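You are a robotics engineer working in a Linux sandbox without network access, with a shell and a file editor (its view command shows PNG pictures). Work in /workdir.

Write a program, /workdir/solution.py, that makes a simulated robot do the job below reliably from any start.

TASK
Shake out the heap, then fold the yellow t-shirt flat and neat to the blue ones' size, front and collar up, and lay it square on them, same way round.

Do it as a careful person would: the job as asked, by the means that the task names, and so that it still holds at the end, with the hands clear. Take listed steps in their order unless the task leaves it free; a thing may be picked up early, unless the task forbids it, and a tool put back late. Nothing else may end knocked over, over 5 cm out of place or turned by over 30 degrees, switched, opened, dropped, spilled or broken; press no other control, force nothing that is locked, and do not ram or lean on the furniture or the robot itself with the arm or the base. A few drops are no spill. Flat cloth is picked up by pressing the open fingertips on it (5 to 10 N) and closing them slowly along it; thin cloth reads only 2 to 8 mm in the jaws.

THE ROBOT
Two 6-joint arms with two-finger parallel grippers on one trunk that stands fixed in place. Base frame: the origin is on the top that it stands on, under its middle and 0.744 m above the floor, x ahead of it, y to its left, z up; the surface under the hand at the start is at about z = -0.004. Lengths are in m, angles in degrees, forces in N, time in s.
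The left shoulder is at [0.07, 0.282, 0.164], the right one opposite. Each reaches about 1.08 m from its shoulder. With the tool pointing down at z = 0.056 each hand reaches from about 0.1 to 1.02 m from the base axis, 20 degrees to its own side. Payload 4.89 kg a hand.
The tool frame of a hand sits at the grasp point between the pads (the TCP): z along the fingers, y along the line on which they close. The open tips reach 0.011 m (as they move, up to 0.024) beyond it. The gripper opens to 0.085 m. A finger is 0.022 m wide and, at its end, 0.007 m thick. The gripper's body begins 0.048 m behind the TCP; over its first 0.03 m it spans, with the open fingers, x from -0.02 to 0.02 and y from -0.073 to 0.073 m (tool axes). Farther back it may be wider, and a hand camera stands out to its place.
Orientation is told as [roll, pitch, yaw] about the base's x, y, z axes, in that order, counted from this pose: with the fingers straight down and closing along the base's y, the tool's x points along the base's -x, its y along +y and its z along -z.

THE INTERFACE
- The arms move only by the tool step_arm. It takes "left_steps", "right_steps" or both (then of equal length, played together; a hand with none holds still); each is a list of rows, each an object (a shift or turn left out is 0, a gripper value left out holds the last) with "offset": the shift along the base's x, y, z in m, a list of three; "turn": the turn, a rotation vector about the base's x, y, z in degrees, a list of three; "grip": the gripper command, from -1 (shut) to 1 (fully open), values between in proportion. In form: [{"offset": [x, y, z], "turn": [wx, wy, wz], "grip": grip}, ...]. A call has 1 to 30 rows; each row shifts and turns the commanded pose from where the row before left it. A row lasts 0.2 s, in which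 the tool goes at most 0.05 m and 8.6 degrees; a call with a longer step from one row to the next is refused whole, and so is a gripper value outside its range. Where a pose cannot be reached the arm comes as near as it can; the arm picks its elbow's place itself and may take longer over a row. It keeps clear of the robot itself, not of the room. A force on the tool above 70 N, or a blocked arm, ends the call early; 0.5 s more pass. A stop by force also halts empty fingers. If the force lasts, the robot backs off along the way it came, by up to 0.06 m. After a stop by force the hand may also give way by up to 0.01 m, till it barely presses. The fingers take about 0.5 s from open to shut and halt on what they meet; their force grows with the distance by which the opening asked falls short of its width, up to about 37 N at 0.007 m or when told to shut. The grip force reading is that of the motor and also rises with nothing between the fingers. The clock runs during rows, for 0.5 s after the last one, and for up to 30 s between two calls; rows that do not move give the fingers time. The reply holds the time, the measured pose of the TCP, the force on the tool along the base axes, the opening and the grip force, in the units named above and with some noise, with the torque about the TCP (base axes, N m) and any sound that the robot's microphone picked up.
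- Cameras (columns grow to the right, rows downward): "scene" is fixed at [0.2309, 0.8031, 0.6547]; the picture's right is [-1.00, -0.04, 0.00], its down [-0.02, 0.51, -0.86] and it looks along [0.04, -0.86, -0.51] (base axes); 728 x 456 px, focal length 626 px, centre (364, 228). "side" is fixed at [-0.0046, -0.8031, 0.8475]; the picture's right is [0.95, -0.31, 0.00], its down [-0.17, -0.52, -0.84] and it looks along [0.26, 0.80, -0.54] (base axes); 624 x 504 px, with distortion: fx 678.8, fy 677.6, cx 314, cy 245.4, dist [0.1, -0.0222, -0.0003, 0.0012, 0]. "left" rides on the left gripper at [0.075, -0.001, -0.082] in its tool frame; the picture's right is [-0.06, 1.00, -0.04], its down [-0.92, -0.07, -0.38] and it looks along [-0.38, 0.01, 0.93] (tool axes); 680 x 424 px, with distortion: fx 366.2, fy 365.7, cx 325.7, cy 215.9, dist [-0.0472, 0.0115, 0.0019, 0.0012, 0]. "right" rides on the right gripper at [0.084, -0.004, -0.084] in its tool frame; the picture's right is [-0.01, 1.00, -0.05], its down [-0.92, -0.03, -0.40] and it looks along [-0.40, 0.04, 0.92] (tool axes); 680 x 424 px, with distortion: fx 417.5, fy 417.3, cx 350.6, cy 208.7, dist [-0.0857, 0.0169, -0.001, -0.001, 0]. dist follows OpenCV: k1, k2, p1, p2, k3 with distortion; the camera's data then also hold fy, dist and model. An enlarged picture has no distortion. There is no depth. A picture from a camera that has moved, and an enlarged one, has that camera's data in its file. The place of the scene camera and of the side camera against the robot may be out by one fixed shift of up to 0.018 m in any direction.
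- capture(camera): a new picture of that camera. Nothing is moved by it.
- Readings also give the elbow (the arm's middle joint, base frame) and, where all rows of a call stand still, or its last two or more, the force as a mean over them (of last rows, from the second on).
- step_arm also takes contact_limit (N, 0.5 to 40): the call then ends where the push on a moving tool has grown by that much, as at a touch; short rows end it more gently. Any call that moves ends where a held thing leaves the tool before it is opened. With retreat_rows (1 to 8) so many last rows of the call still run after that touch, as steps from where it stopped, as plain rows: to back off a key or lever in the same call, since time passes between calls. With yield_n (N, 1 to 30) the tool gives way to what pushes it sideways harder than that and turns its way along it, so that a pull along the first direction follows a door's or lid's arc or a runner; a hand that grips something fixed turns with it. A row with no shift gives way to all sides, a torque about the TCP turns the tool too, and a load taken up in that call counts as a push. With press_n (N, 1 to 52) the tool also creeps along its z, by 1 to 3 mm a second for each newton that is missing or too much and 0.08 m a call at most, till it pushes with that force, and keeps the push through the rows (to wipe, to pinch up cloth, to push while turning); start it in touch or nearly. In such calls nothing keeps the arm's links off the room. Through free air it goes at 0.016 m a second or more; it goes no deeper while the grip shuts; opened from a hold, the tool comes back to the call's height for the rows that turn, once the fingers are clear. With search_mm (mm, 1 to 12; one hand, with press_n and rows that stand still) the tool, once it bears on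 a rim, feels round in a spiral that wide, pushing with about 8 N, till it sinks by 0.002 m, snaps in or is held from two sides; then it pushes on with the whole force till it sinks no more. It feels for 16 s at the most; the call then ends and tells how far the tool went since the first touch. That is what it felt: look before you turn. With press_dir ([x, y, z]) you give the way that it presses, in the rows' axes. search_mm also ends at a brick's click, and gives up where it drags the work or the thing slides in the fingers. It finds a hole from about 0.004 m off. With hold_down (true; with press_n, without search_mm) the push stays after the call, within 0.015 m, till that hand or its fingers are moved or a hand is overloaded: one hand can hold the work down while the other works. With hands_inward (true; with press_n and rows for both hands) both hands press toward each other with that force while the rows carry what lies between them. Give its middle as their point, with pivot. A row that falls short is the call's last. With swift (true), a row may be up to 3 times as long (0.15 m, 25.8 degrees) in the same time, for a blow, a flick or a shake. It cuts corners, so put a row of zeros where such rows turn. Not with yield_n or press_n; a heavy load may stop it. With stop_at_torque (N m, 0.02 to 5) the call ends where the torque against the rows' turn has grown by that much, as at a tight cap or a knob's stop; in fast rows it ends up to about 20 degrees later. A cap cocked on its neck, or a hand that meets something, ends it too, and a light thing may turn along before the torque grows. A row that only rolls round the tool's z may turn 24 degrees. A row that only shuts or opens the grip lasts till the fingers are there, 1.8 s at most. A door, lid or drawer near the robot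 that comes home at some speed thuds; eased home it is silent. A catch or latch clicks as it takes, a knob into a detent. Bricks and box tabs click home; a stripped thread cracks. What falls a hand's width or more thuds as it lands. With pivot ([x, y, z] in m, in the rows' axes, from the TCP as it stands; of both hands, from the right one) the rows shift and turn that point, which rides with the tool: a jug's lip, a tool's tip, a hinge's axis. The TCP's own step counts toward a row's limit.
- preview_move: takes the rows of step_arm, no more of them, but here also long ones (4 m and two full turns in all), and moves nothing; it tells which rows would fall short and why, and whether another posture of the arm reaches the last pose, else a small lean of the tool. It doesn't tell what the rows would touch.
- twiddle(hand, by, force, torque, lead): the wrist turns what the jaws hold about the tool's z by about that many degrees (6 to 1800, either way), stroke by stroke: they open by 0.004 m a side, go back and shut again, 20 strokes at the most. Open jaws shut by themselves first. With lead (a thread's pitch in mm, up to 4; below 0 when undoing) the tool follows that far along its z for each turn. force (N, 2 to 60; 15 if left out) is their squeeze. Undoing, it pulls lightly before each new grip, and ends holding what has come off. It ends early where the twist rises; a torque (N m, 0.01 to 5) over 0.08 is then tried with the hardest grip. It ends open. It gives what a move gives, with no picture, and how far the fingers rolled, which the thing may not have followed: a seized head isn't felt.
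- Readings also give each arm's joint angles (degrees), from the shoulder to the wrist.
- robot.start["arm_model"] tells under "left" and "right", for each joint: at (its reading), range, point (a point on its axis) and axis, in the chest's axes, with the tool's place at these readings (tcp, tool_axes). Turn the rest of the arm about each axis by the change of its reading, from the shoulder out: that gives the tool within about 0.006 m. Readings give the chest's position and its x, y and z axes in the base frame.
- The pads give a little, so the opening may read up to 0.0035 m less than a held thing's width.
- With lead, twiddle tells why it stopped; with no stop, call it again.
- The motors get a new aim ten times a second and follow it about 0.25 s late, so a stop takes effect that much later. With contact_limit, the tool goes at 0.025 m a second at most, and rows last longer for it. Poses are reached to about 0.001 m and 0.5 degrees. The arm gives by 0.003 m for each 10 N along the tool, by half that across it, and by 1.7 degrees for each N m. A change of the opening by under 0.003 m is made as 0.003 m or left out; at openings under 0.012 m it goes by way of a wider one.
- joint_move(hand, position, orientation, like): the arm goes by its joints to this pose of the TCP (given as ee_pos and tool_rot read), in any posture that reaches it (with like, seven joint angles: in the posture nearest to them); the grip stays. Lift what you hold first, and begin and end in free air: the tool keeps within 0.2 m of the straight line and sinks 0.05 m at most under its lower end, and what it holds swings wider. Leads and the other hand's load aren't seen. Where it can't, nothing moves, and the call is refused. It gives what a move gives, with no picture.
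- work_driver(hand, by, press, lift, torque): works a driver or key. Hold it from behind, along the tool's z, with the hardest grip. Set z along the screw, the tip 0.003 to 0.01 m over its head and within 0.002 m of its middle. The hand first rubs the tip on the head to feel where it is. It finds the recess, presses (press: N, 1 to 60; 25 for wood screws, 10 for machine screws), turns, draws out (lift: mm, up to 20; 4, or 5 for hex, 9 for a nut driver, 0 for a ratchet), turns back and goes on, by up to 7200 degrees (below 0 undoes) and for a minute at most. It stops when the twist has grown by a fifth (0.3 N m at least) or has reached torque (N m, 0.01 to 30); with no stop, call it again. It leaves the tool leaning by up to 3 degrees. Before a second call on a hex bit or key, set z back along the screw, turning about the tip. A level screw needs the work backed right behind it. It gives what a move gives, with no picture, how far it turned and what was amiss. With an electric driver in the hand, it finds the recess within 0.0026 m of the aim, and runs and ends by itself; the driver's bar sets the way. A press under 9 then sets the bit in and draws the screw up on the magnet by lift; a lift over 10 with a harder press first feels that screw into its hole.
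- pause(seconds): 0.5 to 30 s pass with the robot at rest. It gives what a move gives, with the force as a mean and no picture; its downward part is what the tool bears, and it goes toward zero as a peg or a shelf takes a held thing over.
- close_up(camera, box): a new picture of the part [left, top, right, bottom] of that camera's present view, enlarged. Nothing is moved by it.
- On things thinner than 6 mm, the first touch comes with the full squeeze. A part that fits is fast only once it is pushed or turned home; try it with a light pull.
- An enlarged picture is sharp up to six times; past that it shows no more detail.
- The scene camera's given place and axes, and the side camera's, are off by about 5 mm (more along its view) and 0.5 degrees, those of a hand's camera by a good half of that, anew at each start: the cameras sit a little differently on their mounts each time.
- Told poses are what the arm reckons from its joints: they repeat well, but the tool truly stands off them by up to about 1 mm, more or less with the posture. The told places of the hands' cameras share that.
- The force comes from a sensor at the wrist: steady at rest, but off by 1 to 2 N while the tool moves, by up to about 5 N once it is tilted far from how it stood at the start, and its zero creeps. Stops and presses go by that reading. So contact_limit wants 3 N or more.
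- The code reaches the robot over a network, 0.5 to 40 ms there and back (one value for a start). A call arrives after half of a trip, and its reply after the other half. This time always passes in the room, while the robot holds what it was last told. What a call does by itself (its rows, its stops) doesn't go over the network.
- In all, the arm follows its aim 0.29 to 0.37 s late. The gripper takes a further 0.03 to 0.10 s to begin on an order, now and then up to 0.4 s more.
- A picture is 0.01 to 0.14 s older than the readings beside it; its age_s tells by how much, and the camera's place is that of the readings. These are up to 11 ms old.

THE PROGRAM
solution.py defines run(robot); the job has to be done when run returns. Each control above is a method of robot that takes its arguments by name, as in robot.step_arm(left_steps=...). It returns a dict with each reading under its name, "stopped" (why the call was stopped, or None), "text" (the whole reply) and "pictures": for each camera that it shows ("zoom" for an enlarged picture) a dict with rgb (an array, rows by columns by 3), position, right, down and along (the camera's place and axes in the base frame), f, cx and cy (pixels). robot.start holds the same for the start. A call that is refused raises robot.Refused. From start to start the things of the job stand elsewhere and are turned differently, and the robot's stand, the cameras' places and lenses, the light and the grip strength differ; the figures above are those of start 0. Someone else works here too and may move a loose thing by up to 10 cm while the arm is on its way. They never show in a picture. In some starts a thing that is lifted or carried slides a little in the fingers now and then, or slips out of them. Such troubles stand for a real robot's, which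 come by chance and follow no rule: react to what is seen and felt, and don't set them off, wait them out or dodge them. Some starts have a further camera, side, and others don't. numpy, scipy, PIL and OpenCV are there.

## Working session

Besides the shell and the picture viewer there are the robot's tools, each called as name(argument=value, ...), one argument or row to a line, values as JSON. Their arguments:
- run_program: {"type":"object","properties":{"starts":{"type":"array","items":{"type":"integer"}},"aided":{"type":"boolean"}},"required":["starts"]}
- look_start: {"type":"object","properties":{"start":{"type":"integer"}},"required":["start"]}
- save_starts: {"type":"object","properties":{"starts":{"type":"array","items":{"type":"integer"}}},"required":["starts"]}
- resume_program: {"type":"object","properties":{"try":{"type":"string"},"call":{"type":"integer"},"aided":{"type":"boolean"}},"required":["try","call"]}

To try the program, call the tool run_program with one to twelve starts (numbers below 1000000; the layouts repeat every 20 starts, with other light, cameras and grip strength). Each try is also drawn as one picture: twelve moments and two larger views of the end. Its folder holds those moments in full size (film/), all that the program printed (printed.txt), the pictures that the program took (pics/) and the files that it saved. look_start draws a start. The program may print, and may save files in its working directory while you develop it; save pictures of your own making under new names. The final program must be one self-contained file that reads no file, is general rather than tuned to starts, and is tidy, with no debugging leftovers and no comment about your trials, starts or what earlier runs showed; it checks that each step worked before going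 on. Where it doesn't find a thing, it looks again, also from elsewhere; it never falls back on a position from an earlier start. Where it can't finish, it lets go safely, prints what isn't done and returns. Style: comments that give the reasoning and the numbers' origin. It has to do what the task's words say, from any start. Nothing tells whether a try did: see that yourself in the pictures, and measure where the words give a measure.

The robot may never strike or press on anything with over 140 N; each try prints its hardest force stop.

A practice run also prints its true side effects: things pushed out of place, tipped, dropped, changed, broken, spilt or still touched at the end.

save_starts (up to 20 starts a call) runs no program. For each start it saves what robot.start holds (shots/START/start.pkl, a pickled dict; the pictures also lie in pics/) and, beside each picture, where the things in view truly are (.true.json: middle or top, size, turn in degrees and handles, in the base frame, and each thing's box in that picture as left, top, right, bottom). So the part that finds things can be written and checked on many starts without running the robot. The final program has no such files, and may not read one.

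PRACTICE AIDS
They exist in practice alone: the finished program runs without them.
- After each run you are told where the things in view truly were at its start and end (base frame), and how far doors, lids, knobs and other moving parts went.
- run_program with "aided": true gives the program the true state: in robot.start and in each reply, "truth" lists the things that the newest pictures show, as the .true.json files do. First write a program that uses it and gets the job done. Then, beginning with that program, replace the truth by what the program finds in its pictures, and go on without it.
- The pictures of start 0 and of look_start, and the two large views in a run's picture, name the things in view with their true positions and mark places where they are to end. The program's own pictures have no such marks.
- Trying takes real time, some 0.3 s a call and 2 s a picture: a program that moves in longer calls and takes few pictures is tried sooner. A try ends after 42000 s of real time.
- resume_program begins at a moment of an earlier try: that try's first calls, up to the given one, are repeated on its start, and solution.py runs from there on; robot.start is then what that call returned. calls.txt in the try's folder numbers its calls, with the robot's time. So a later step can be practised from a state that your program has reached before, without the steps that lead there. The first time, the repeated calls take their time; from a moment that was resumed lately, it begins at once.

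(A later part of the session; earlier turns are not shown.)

View /workdir/my/m.png

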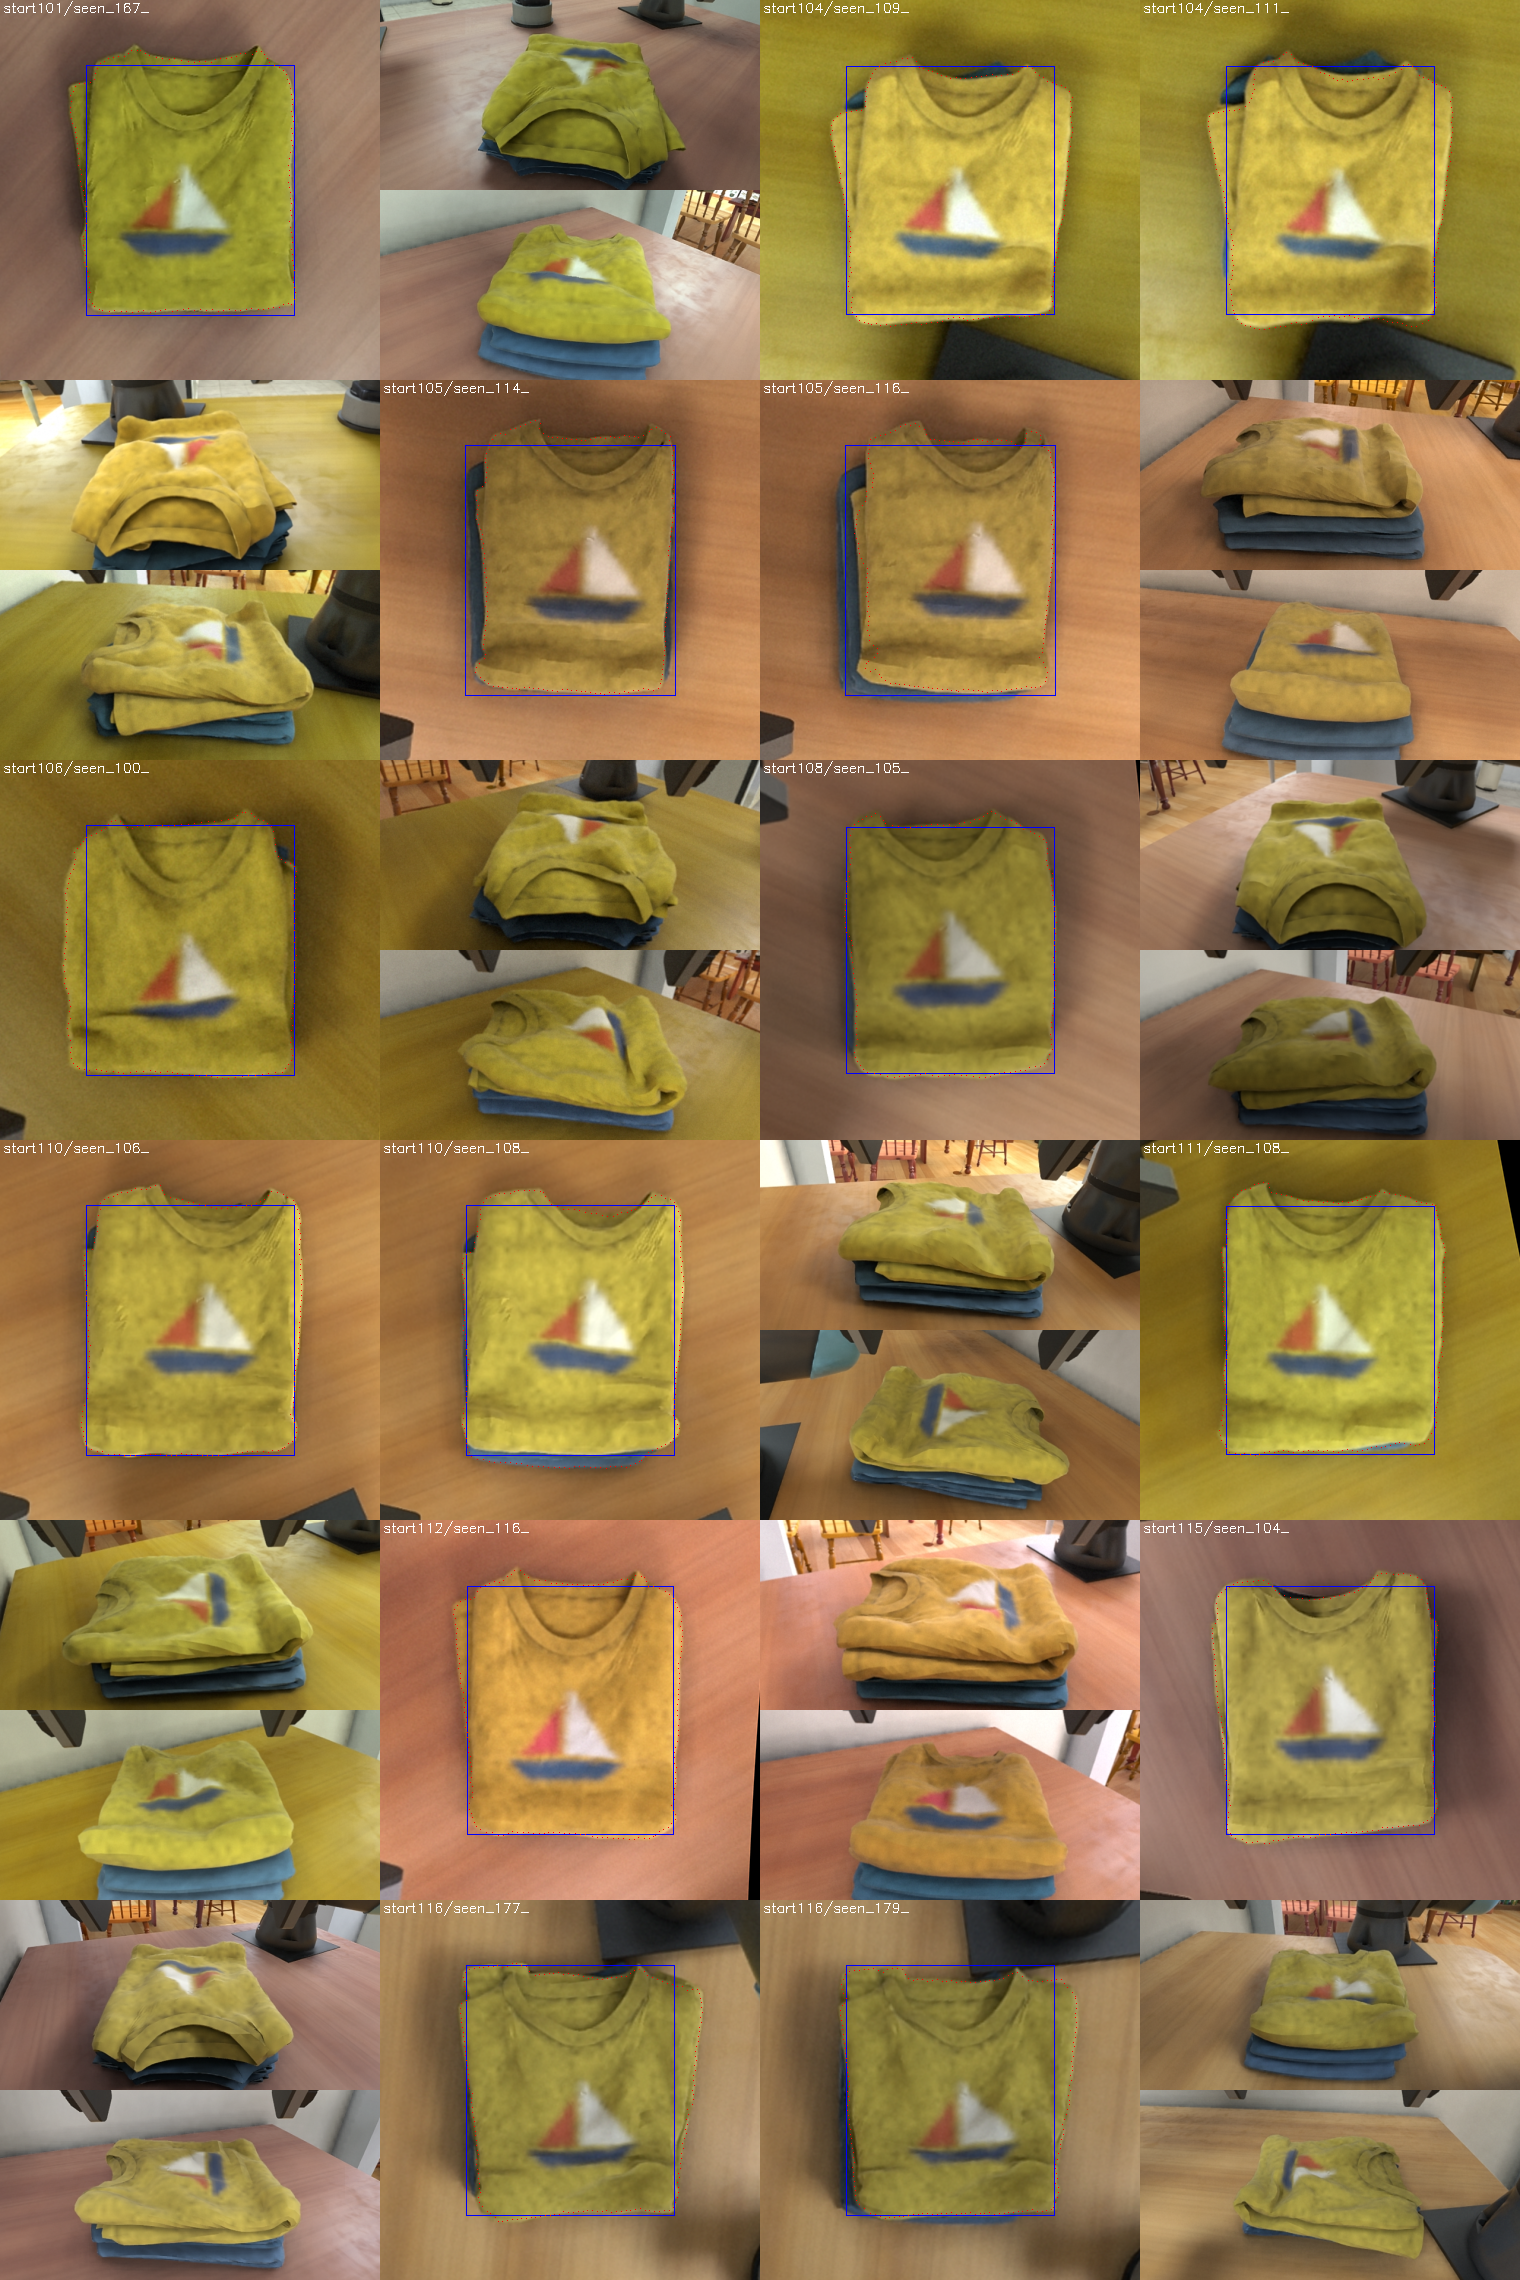

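```bash
cd /workdir && ls && wc -l src/*.py && cat src/00_head.py src/10_geom.py src/20_arm.py src/30_camera.py
```

```text
dev
my
old
pics
runs
shots
solution.py
src
start0
   25 src/00_head.py
   49 src/10_geom.py
   78 src/20_arm.py
  142 src/30_camera.py
   24 src/40_table.py
   45 src/42_pile.py
   78 src/44_shirt.py
   46 src/45_room.py
   95 src/46_shape.py
   69 src/47_checks.py
  130 src/50_motion.py
  148 src/55_plan.py
   74 src/57_look.py
  100 src/60_hands.py
  108 src/65_tracks.py
   97 src/67_places.py
  126 src/70_eyes.py
  248 src/80_job.py
 1682 total
"""Shake out the yellow t-shirt, fold it to the size of the blue ones and lay it on them."""
import collections
import contextlib
import functools
import itertools
import math

import cv2
import numpy as np
from scipy import ndimage, optimize
from scipy.spatial.transform import Rotation

HANDS = ("left", "right")
OTHER = {"left": "right", "right": "left"}
UP = np.array([0.0, 0.0, 1.0])


class Failed(Exception):
    """A step did not work; the caller looks again and decides how to go on."""


class Missed(Exception):
    """A pinch caught nothing, and has left the shirt as it was."""


# ---------------------------------------------------------------------------- geometry
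# A pose is [x, y, z, yaw, lean_x, lean_y]: the tool points down, is turned by yaw about the
# vertical, and then its wrist leans toward the level vector (lean_x, lean_y), in degrees.
# Poses blend linearly, and the yaw is never wrapped, so the wrist stays inside its range.

def unit(v):
    v = np.asarray(v, float)
    return v / np.maximum(np.linalg.norm(v, axis=-1, keepdims=True), 1e-9)


def perp(v):
    """The level vector v, turned a quarter to the left."""
    return np.stack([-v[..., 1], v[..., 0]], -1)


def heading(v):
    return math.degrees(math.atan2(v[1], v[0]))


def direction(degrees):
    a = np.radians(degrees)
    return np.stack([np.cos(a), np.sin(a)], -1)


def wrap(degrees, period=360.0):
    return (degrees + period / 2) % period - period / 2


def placed(points, origin, along):
    """Base-frame places of points that are given along a direction and to the left of it."""
    return origin + np.asarray(points, float) @ [along, perp(along)]


def pose(xy, z, yaw=0.0, lean=(0.0, 0.0)):
    return np.array([xy[0], xy[1], z, yaw, lean[0], lean[1]], float)


def tool_axes(poses):
    """The tool's x, y and z axes as the columns of a matrix, for each pose."""
    poses = np.asarray(poses, float)
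    lean = np.radians(np.linalg.norm(poses[..., 4:], axis=-1, keepdims=True))
    wrist = np.concatenate([np.sin(lean) * unit(poses[..., 4:]), np.cos(lean)], -1)
    axes = np.zeros((*poses.shape[:-1], 3, 3))
    axes[..., :2, 0], axes[..., :2, 1], axes[..., 2, 2] = -direction(poses[..., 3]), direction(poses[..., 3] + 90), 1
    # Leaning is the same as mirroring in the level plane, and then in the one that leans half as far.
    normal = unit(wrist + UP)[..., None]
    return axes - 2 * normal * (np.swapaxes(normal, -1, -2) @ axes)


# ---------------------------------------------------------------------------- the robot's body
# Link lengths are those of robot.start["arm_model"]; the two arms mirror each other.
SIDE = {"left": 1.0, "right": -1.0}
BASE = {"left": np.array([0.06, 0.42, 0.164]), "right": np.array([0.06, -0.42, 0.164])}
UPPER_ARM, FOREARM, WRIST, HAND_LENGTH = 0.425, 0.392, 0.1, 0.242
INSET_UPPER, INSET_FORE, INSET_WRIST = 0.138, 0.007, 0.134  # links' offsets toward the middle
FULL_OPEN = 0.085

# Each arm is a chain of balls: base, shoulder, upper arm, elbow, forearm, wrist, hand, the
# fingers' links, the camera and the cable box. The radii are the housings' half widths.
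BALL_RADII = np.array([0.075, 0.066] + [0.066] * 2 + [0.055] * 5 + [0.062] * 3 + [0.044] * 5
                      + [0.046] * 6 + [0.043] * 3 + [0.026] * 2 + [0.026, 0.024])
# Its own parts the robot keeps farther apart than that, as preview_move tells: most at the big joints.
KEEP_OUT = BALL_RADII + ([0.03] + [0.04] * 4 + [0.03, 0.022, 0.028] + [0.04] * 4 + [0.016] * 7 + [0.008] * 11)
ROOT, MOVING, FRONT = slice(0, 7), slice(4, None), slice(17, None)
# The camera mast between the arms: foot, bracket, and a pole that leans back by 13 degrees.
MAST = np.array([[0, 0, 0.03], [0.05, 0, 0.1], [-0.01, 0, 0.1], [-0.07, 0, 0.1]]
                + [[-0.23 * (z - 0.1), 0, z] for z in np.arange(0.16, 0.9, 0.06)])
MAST_RADII = np.array([0.055] + [0.036] * 3 + [0.028] * (len(MAST) - 4))


def tip_reach(opening):
    """How far the fingertips stand beyond the TCP: 11 mm open and 24 mm shut, along the arc
    of the fingers' 57 mm links."""
    return math.sqrt(0.0571 ** 2 - (opening / 2 - 0.0054) ** 2) - 0.0324


def arm_balls(hand, poses):
    """Inverse kinematics, elbow up. Gives the balls' centres for each pose, and the slack to the
    arm's reach and joint ranges in m (2 mm count for a degree); below 0 it can't be reached."""
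    poses = np.atleast_2d(poses)
    tcp, (tool_x, tool_y, tool_z) = poses[:, :3], np.moveaxis(tool_axes(poses), -1, 0)
    base, side = BASE[hand] + 0 * tcp, SIDE[hand]
    wrist3 = tcp - HAND_LENGTH * tool_z
    away = (wrist3 - base).T
    radius = np.maximum(np.hypot(away[0], away[1]), INSET_WRIST)
    swing = np.arctan2(away[1], away[0]) + side * np.arcsin(INSET_WRIST / radius)
    ahead = np.stack([np.cos(swing), np.sin(swing), 0 * swing], 1)
    inward = side * ahead[:, [1, 0, 2]] * [1, -1, 0]
    wrist_axis = side * unit(np.cross(inward, tool_z))
    wrist2 = wrist3 - WRIST * wrist_axis
    out, up = np.vecdot(wrist2 - base, ahead), wrist2[:, 2] - base[:, 2]
    span = np.hypot(out, up)
    cosine = (UPPER_ARM ** 2 + span ** 2 - FOREARM ** 2) / (2 * UPPER_ARM * span)
    lift = (np.arctan2(out, up) - np.arccos(np.clip(cosine, -1, 1)))[:, None]
    elbow = base + UPPER_ARM * (np.sin(lift) * ahead + np.cos(lift) * UP)
    wrist1 = wrist2 - INSET_WRIST * inward
    roll = np.degrees(np.arctan2(-np.vecdot(tool_y, wrist_axis), -np.vecdot(tool_x, wrist_axis)))
    plain_roll = poses[:, 3] - np.degrees(swing)
    roll = plain_roll + wrap(roll - plain_roll)
    slack = np.min([0.805 - span, span - 0.15, radius - 0.16, (172 - np.abs(roll)) * 0.002,
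                    (0.9 - np.abs(np.vecdot(tool_z, inward))) * 0.2], axis=0)
    # Each row of balls: where it starts, its direction, and how far along that they lie.
    rows = [(base, UP + 0 * tcp, [-0.11, 0]), (base, inward, [0.08, 0.145]),
            (base + INSET_UPPER * inward, elbow - base, np.arange(1, 6) / 6), (elbow, inward, [0.145, 0.08, 0.02]),
            (elbow + INSET_FORE * inward, wrist1 - elbow, np.arange(1, 6) / 6), (wrist1, inward, [-0.01, 0.06]),
            (wrist2, wrist_axis, [-0.015, 0.04]), (wrist3, tool_z, [-0.015, 0.035, 0.08, 0.12, 0.16]),
            (tcp - 0.05 * tool_z, tool_y, [-0.04, 0.04]),
            (tcp - 0.098 * tool_z, tool_x, [0.086]), (tcp - 0.11 * tool_z, tool_x, [-0.045])]
    balls = np.concatenate([start + np.reshape(steps, (-1, 1, 1)) * along for start, along, steps in rows])
    return balls.swapaxes(0, 1), slack


def ball_gap(a, a_radii, b, b_radii):
    """The smallest gap between two sets of balls, for each pose. For a distance d and summed radii
    r it takes (d * d - r * r) / 2r, which is one matrix product, and is true for small gaps."""
    one, other = np.ones((*a.shape[:-1], 6), np.float32), np.ones((*b.shape[:-1], 6), np.float32)
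    one[..., :3], one[..., 3], one[..., 4] = a, a_radii, np.vecdot(a, a) - a_radii ** 2
    other[..., :3], other[..., 3], other[..., 5] = -2 * b, -2 * b_radii, np.vecdot(b, b) - b_radii ** 2
    gaps = one @ np.ascontiguousarray(np.swapaxes(other, -1, -2))
    gaps *= np.float32(0.5 / (a_radii[:, None] + b_radii))
    return gaps.min((-1, -2))


def arms_gap(one, other):
    return ball_gap(one, KEEP_OUT, other, KEEP_OUT)


# ---------------------------------------------------------------------------- pictures
# Pictures are redrawn as maps of a level plane: rows run along x and columns along y.
CELL = 0.002
MAP_ORIGIN = np.array([-0.3, -0.95])
MAP_XY = np.stack(np.meshgrid(np.arange(650), np.arange(950), indexing="ij"), -1) * CELL + MAP_ORIGIN
MAP_XY = MAP_XY.astype(np.float32)


def to_cells(xy):
    """Base-frame points as (column, row) of a map, the order that OpenCV draws in."""
    return ((np.asarray(xy) - MAP_ORIGIN) / CELL)[..., ::-1]


def from_cells(cells):
    return np.asarray(cells, float)[..., ::-1] * CELL + MAP_ORIGIN


def sample(image, xy):
    cells = to_cells(xy)
    return ndimage.map_coordinates(image, [np.atleast_1d(cells[..., 1]), np.atleast_1d(cells[..., 0])],
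                                   order=1, mode="nearest", output=float)


def blur(image, cells):
    return cv2.GaussianBlur(np.asarray(image, np.float32), (0, 0), cells)


def local_mean(values, mask, cells):
    """Round each cell, the mean of the values that lie in the mask."""
    return (blur(values * mask, cells) + 1e-4 * values[mask].mean()) / (blur(mask, cells) + 1e-4)


def disc(cells):
    return cv2.getStructuringElement(cv2.MORPH_ELLIPSE, (2 * cells + 1,) * 2)


def grow(mask, cells):
    """The mask widened by so many cells, or narrowed if they are below 0."""
    return (cv2.dilate if cells > 0 else cv2.erode)(mask.astype(np.uint8), disc(abs(cells))) > 0


def polygon_mask(xy):
    mask = np.zeros(MAP_XY.shape[:2], np.uint8)
    return cv2.fillPoly(mask, [np.round(to_cells(xy)).astype(np.int32)], 1) > 0


def filled(mask):
    contours, _ = cv2.findContours(mask.astype(np.uint8), cv2.RETR_EXTERNAL, cv2.CHAIN_APPROX_SIMPLE)
    return cv2.drawContours(np.zeros(mask.shape, np.uint8), contours, -1, 1, cv2.FILLED) > 0


def largest_part(mask):
    count, labels, stats, _ = cv2.connectedComponentsWithStats(mask.astype(np.uint8))
    return labels == 1 + np.argmax(stats[1:, cv2.CC_STAT_AREA]) if count > 1 else mask


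def area_of(mask):
    return mask.sum() * CELL ** 2


def outline(mask):
    contours, _ = cv2.findContours(mask.astype(np.uint8), cv2.RETR_EXTERNAL, cv2.CHAIN_APPROX_NONE)
    return from_cells(max(contours, key=cv2.contourArea)[:, 0])


def depth_inside(mask):
    """The distance to the mask's rim in m: above 0 inside it and below 0 outside."""
    inner, outer = (cv2.distanceTransform(m.astype(np.uint8), cv2.DIST_L2, 5) for m in (mask, ~mask))
    return (inner - outer) * CELL


def project(picture, points):
    """Pixels of base-frame points, by OpenCV's lens model; far off the picture if out of sight."""
    d = np.asarray(points, np.float32) - np.float32(picture["position"])
    depth = np.maximum(d @ np.float32(picture["along"]), 1e-4)
    x, y = d @ np.float32(picture["right"]) / depth, d @ np.float32(picture["down"]) / depth
    k1, k2, p1, p2, k3 = (float(k) for k in picture.get("dist", [0] * 5))
    r2 = np.minimum(x * x + y * y, 2.0)
    scale = 1 + r2 * (k1 + r2 * (k2 + r2 * k3)) + 2 * np.clip(p1 * y + p2 * x, -0.1, 0.1)
    return np.stack([picture["cx"] + picture["f"] * (x * scale + p2 * r2),
                     picture["cy"] + picture.get("fy", picture["f"]) * (y * scale + p1 * r2)], -1)


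def covered(picture, bodies):
    """The pixels that convex bodies cover, each given by its corners."""
    hidden = np.zeros(picture["rgb"].shape[:2], np.uint8)
    for pixels in np.clip(project(picture, bodies), -3000, 3000).astype(np.int32):
        cv2.fillConvexPoly(hidden, cv2.convexHull(pixels), 1)
    return hidden > 0


def hidden_by_fingers(picture, tool):
    parts = []
    for side in (-1, 1):
        # Tool-frame corners of a pad and of the link behind it, with 1 to 2 mm to spare.
        pad = [[x, side * y, z] for x in (-0.0125, 0.0125) for y, z in
               ((0.041, 0.0125), (0.051, 0.0125), (0.06, -0.008), (0.062, -0.03), (0.041, -0.03))]
        link = [[x, side * y, z] for x in (-0.018, 0.018) for y, z in
                ((0.041, -0.024), (0.06, -0.022), (0.075, -0.035), (0.075, -0.06), (0.04, -0.06))]
        parts += [pad, link]
    return covered(picture, tool[:3] + np.array(parts) @ tool_axes(tool).T)


def hidden_by_robot(picture, hand, poses):
    """The pixels of a hand camera's picture that the open fingers, the arms or the mast cover."""
    own, other = (arm_balls(h, poses[h])[0][0] for h in (hand, OTHER[hand]))
    centres, radii = np.vstack([MAST, other, own[:12]]), np.concatenate([MAST_RADII, BALL_RADII, BALL_RADII[:12]])
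    ahead = (centres - picture["position"]) @ picture["along"] > 1.5 * radii
    spokes = 1.25 * unit([d for d in itertools.product((-1, 0, 1), repeat=3) if any(d)])
    balls = centres[ahead, None] + radii[ahead, None, None] * spokes
    return covered(picture, balls) | hidden_by_fingers(picture, poses[hand])


class View:
    """A hand camera's picture, redrawn on the level plane at a given height."""

    def __init__(self, picture, hand, poses, height):
        self.picture, self.hand, self.poses = picture, hand, poses
        self.eye = np.array(picture["position"], float)
        points = np.dstack([MAP_XY, np.full(MAP_XY.shape[:2], height, np.float32)])
        pixels = project(picture, points).astype(np.float32)
        free = (~hidden_by_robot(picture, hand, poses)).astype(np.uint8)
        self.seen = grow(cv2.remap(free, pixels, None, cv2.INTER_NEAREST) > 0, -2)
        self.rgb = cv2.remap(picture["rgb"], pixels, None, cv2.INTER_LINEAR, borderMode=cv2.BORDER_REPLICATE)
        self.clipped = blur(self.rgb.max(-1), 1.5) > 248  # overexposed, so without grain or true hue

    def colours(self):
        """Brightness, redness and warmth. They are logarithms, so shade and exposure hardly
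        change the last two; the added 10 keeps the grain in dark pixels small."""
        red, green, blue = np.moveaxis(np.log(self.rgb.astype(np.float32) + 10), -1, 0)
        return np.dstack([(red + green) / 2, red - green, (red + green) / 2 - blue])


def shift_between(one, other):
    """How far things lie in the other view from their places in the first, if by 3 cm at most."""
    both = grow(one.seen & other.seen, -8) & (np.linalg.norm(MAP_XY - one.eye[:2], axis=-1) < 0.22)
    # Only fine detail counts, since the arms' soft shadows move.
    first, second = ((blur(light, 1) - blur(light, 4)) * both for light in (one.colours()[..., 0], other.colours()[..., 0]))
    match = cv2.matchTemplate(second, first[15:-15, 15:-15], cv2.TM_CCORR_NORMED)
    return (np.array(np.unravel_index(match.argmax(), match.shape)) - 15) * CELL * (match.max() > 0.5)
```

```bash
cd /workdir && cat src/80_job.py
```

```text
# ---------------------------------------------------------------------------- the job

class Folder(Observer):
    """Each step looks at the shirt, moves it once, and leaves it lying on the table."""

    def __init__(self, robot):
        super().__init__(robot)
        self.ranked, self.ranked_for = {}, None
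        self.tried = []  # where the hands have gone for the shirt in vain since it was last lifted
        self.tolerance = 0.016  # for the folded shirt's size and place; it grows with each attempt

    def places(self, ranking):
        """A ranking of places takes some seconds, so it is kept while the pile stays where it is."""
        if self.ranked_for is None or np.linalg.norm(self.ranked_for - self.pile.middle) > 0.02:
            self.ranked, self.ranked_for = {}, self.pile.middle
        if ranking not in self.ranked:
            self.ranked[ranking] = ranking(self.room, self.stance, self.pile)
        return self.ranked[ranking]

    def best_laying(self, options, hanging, holders=None):
        """Of the options (cost, holds, end, ahead), the one that costs least with its plan."""
        best, bound = (None, None), np.inf
        for option in sorted(options, key=lambda one: one[0])[:80]:
            if option[0] < bound - 1:
                tracks = laying_tracks(option[1], hanging, *option[2:], self.room.table_z)
                plan = plan_tracks(self.room, tracks[:, -4:] if holders else tracks, self.stance, holders, bound - option[0])
                if plan:
                    best, bound = (plan, option[1:]), option[0] + plan.cost
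        return best

    def take_up(self, options, hanging, floor):
        """Pinches the shirt for the best of the options; gives that and its plan, or two Nones.
        Where a pinch has missed, it bites deeper the next time; after that, the place is left alone."""
        def tries(hold):
            return sum(np.linalg.norm(hold.rim - rim) < 0.03 for rim in self.tried)

        options = [(cost, [hold._replace(bite=hold.bite + 0.012 * tries(hold)) for hold in holds], end, ahead)
                   for cost, holds, end, ahead in options if max(map(tries, holds)) < 2]
        plan, option = self.best_laying(options, hanging)
        if plan:
            self.tried += [hold.rim for hold in option[0]]
            if not self.pinch(plan, floor):
                raise Missed
            self.tried = []
        return plan, option

    def shake_and_lay(self, options, hanging, floor=0.11):
        """Takes the shirt up, shakes it and lays it down. Gives the way it was drawn, or None if
        none of the options can be reached."""
        plan, option = self.take_up(options, hanging, floor)
        if plan is None:
            return None
        holds, end, ahead = option
        self.shirt_area = np.vstack([self.shirt_area, end])
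        self.follow(plan.stances[3:-4], CARRY_ROW)
        if len(holds) == 2:
            tracks = laying_tracks(holds, hanging, end, ahead, self.room.table_z, self.pull_taut())
            taut = plan_tracks(self.room, tracks[:, -4:], self.stance, plan.hands)
            if taut and self.room.is_free([self.stance, taut.stances[0]]):
                plan = taut
            self.follow(plan.stances[-5:-4])
        self.shake()
        self.finish(plan, -4, LAY_ROW)
        side = 0.24 if len(holds) == 2 else 0.08
        self.shirt_area = placed([[0.02, side], [0.02, -side], [-hanging, side], [-hanging, -side]], end, ahead)
        return ahead

    def draw_out(self, mask, drawn, bite):
        """Hangs the shirt up by one tip and lays it in a line. What hung lowest, and so lies last,
        is a hem corner or a cuff; that tip is the one to take the next time."""
        tips, pile = tips_of(mask), depth_inside(polygon_mask(corners_of(self.pile)))
        last = min((rim @ drawn for rim, _, _ in tips), default=0.0)
        options = []
        for rim, out, angle in tips:
            on_pile = sample(pile, rim - bite * out)[0] > 0  # then the fingers stay clear of the blue cloth
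            holds = [Hold(rim, out, bite, (PILE_HEIGHT + 0.005) * on_pile)]
            options += [(place.cost + angle / 10 + 100 * (rim @ drawn - last) + 20 * on_pile, holds, place.origin, place.along)
                        for place in self.places(line_places)[:8]]
        return self.shake_and_lay(options, LINE_LENGTH, 0.16)

    def spread_by_ends(self, mask, drawn):
        """Stretches the shirt between the two ends of its line. It then hangs flat but for one fold."""
        tips = sorted(tips_of(mask), key=lambda tip: tip[0] @ drawn)
        if np.linalg.norm(tips[0][0] - tips[-1][0]) < 0.43:
            return None
        holds = [Hold(rim, unit(out + sign * drawn), BITE) for (rim, out, _), sign in ((tips[0], -1), (tips[-1], 1))]
        options = [(place.cost - 2 * perp(place.along) @ unit(pair[0].rim - pair[1].rim), pair, place.origin, place.along)
                   for pair in (holds, holds[::-1]) for place in self.places(spread_places)]
        return self.shake_and_lay(options, 0.32)

    def lay_flat(self, view, mask, shirt, by_hem):
        """Hangs the shirt up by its hem or its shoulders and lays it on its front, if possible
        where it can be folded."""
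        sign = 1 if by_hem else -1
        holds = []
        for side in (sign, -sign):  # the first is on the left, seen from the shirt's middle
            across = side * perp(shirt.down)
            if by_hem:
                point = rim_near(mask, on_shirt(shirt, (HEM - [0.035, 0]) * [1, side]), across)
                point, out = point - 0.02 * across + 0.03 * shirt.down, shirt.down
            else:
                point, out = on_shirt(shirt, SHOULDER * [1, side]), unit(0.4 * across - shirt.down)
            holds.append(Hold(rim_near(mask, point, out), out, BITE))
        if front_is_up(view, mask, shirt):
            holds.reverse()
        held = HEM[0] * shirt.size - BITE if by_hem else SHOULDER[0] + BITE
        hanging = held + 0.01 if by_hem else HEM[0] * shirt.size - held
        final = self.places(folding_places)
        options = [(place.cost, holds, place.origin + held * place.along, sign * place.along) for place in final]
        drawn = self.shake_and_lay(options, hanging)
        if drawn is None:  # turn it as far as possible toward that place
            options = [(place.cost - 30 * face * place.along @ final[0].along, holds[::face],
                        place.origin + held * place.along, sign * place.along)
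                       for place in self.places(flat_places) for face in (1, -1)]
            drawn = self.shake_and_lay(options, hanging)
        return drawn

    def ready_to_fold(self, view, mask, shirt, lays):
        return lies_flat(view, mask, shirt, lays) and all(
            plan_tracks(self.room, tracks, self.stance) for tracks in folding_moves(shirt, self.pile, self.room.table_z, mask))

    def shake_out(self):
        """Works the shirt from any state to lying flat on its front; gives its mask and its shape."""
        drawn = self.free_the_hands()  # the way that the shirt was last laid
        hung, lays = int(drawn.any()), 0  # how often in a row it was laid by one hand, or flat
        hem_first = True  # the two ends take turns, since a twist stays in the end that is held
        for _ in range(20):
            view, mask = self.find_the_shirt()
            shirt, laid = fit_shirt(mask), None
            # A crumpled shirt covers under half of its 0.145 square metres, and its rim follows the
            # outline for less than 0.7 m, by chance.
            known = area_of(mask) > 0.075 and shirt.matched.sum() > 68
            if known and self.ready_to_fold(view, mask, shirt, lays):
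                return mask, shirt
            try:
                for by_hem in (hem_first, not hem_first) if known and lays < 6 else ():
                    if worst_gap(shirt, HEM if by_hem else SHOULDER, 0.06) < 0.03:
                        laid = self.lay_flat(view, mask, shirt, by_hem)
                    if laid is not None:
                        hem_first = not by_hem
                        break
                lays = 0 if laid is None else lays + 1
                if laid is None and hung >= 2:
                    laid = self.spread_by_ends(mask, drawn)
                drawn = self.draw_out(mask, drawn, BITE if drawn.any() else 0.04) if laid is None else laid
                hung = hung + 1 if laid is None else 0
            except Missed:
                continue
            if drawn is None:
                self.tried = []
                raise Failed("no tip of the shirt can be caught")
        raise Failed("the shirt doesn't come to lie flat")

    def free_the_hands(self):
        """If the shirt has slipped from one hand, the other lays it in a line. Else it is set down."""
        holders = [hand for hand in HANDS if self.holds_cloth(hand)]
        now = by_hand(self.stance)[holders[0]] if len(holders) == 1 else None
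        if now is not None and now[2] > 0.08:
            hold = Hold(now[:2], direction(now[3] + 90), BITE)
            options = [(place.cost, [hold], place.origin, place.along) for place in self.places(line_places)]
            plan, option = self.best_laying(options, LINE_LENGTH, holders)
            if plan:
                self.travel(plan.stances[0], 0.4)
                self.finish(plan, 1, LAY_ROW)
                self.shirt_area = np.array([option[1], option[1] - LINE_LENGTH * option[2]])
                return option[2]
        self.let_go()
        return np.zeros(2)

    def pinch_layers(self, tracks_for, mask, thickness):
        """Pinches the shirt, looking again after a miss. The last time, less thickness will do."""
        for least in (thickness, thickness, thickness / 3):
            plan = plan_near(self.room, tracks_for(mask), self.stance)
            if self.pinch(plan, thickness=least):
                return plan
            mask = self.find_the_shirt(0.007)[1]
        raise Failed("the fingers don't catch the cloth")

    def fold_side(self, mask, shirt, side, height):
        """A cuff that was turned under lies on top after the fold, and would make a lump. It is stroked
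        out at this height; much lower, the fingers would drag the shirt along."""
        table_z, width = self.room.table_z, self.pile.width
        plan = self.pinch_layers(functools.partial(side_fold_tracks, shirt, side, width, table_z), mask, 0.0012)
        self.finish(plan, 3, FOLD_ROW, 0.04)
        if not sleeve_is_out(mask, shirt, side):
            self.stroke(cuff_track(shirt, side, width, table_z + height, mask))

    def fold(self, mask, shirt):
        """Both sides go in over the back, then the hem goes up to the collar. Two layers of cloth
        read at least 1.5 mm in the jaws, and four layers 2.1 mm."""
        self.tolerance += 0.002  # so that the shirt gets onto the pile in the end, even if not at its best
        self.fold_side(mask, shirt, 1, 0.015)
        self.fold_side(self.find_the_shirt(0.007)[1], shirt, -1, 0.021)
        mask, strip = self.check_fold(strip_of(shirt, self.pile.width), 0.007, smooth=False)
        plan = self.pinch_layers(functools.partial(half_fold_tracks, strip, self.room.table_z), mask, 0.0021)
        self.finish(plan, 3, FOLD_ROW)
        return self.check_fold(halved(strip), 0.012, smooth=True)

    def check_fold(self, expected, height, smooth):
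        """The mask and the Parcel of the shirt, if it is folded as expected."""
        def look():
            view, mask = self.find_the_shirt(height)
            return mask, folded_square(view, mask, expected, self.tolerance, smooth)

        self.shirt_area = corners_of(expected) + 0.02 * expected.up  # from that side, the hem's shadow shows
        return self.insist(look, 2)

    def stack(self, mask, parcel):
        """Carries the folded shirt onto the pile. Its eight layers read 5 mm or more in the jaws, which
        open wide at the end so that they spread the fold out again."""
        self.find_the_pile()
        plan = self.pinch_layers(functools.partial(stacking_tracks, parcel, self.pile, self.room.table_z), mask, 0.005)
        self.follow(plan.stances[3:7], FOLD_ROW)
        self.finish(plan, 7, (0.03, 8.3), 0.06)
        self.shirt_area = corners_of(self.pile)

    def insist(self, step, attempts, until=np.inf):
        """Repeats a step that fails, so often at most, and not after that time on the robot's clock."""
        for left in reversed(range(attempts)):
            try:
                return step()
            except Failed as failure:
                if not left or self.reading["time_s"] > until:
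                    raise
                print("Trying again:", failure)

    def fold_and_check(self):
        self.insist(lambda: self.stack(*self.fold(*self.shake_out())), 10, 1400)
        tolerance = min(self.tolerance, 0.022)  # the task allows 2.5 cm, and the cameras may be out by 3 mm
        self.insist(lambda: check_on_pile(*self.find_the_shirt(PILE_HEIGHT + 0.02), self.pile, tolerance), 2)

    def work(self):
        """Once through takes about 200 s. A shirt that lies badly on the pile is only taken off again
        while there is ample time to get it back there."""
        self.insist(self.survey, 3, 300)
        self.insist(self.fold_and_check, 3, 800)


def run(robot):
    folder = Folder(robot)
    try:
        folder.work()
    except Failed as failure:
        print("Not done: the shirt doesn't lie neatly folded on the pile:", failure)
        with contextlib.suppress(Failed):
            folder.let_go()
```

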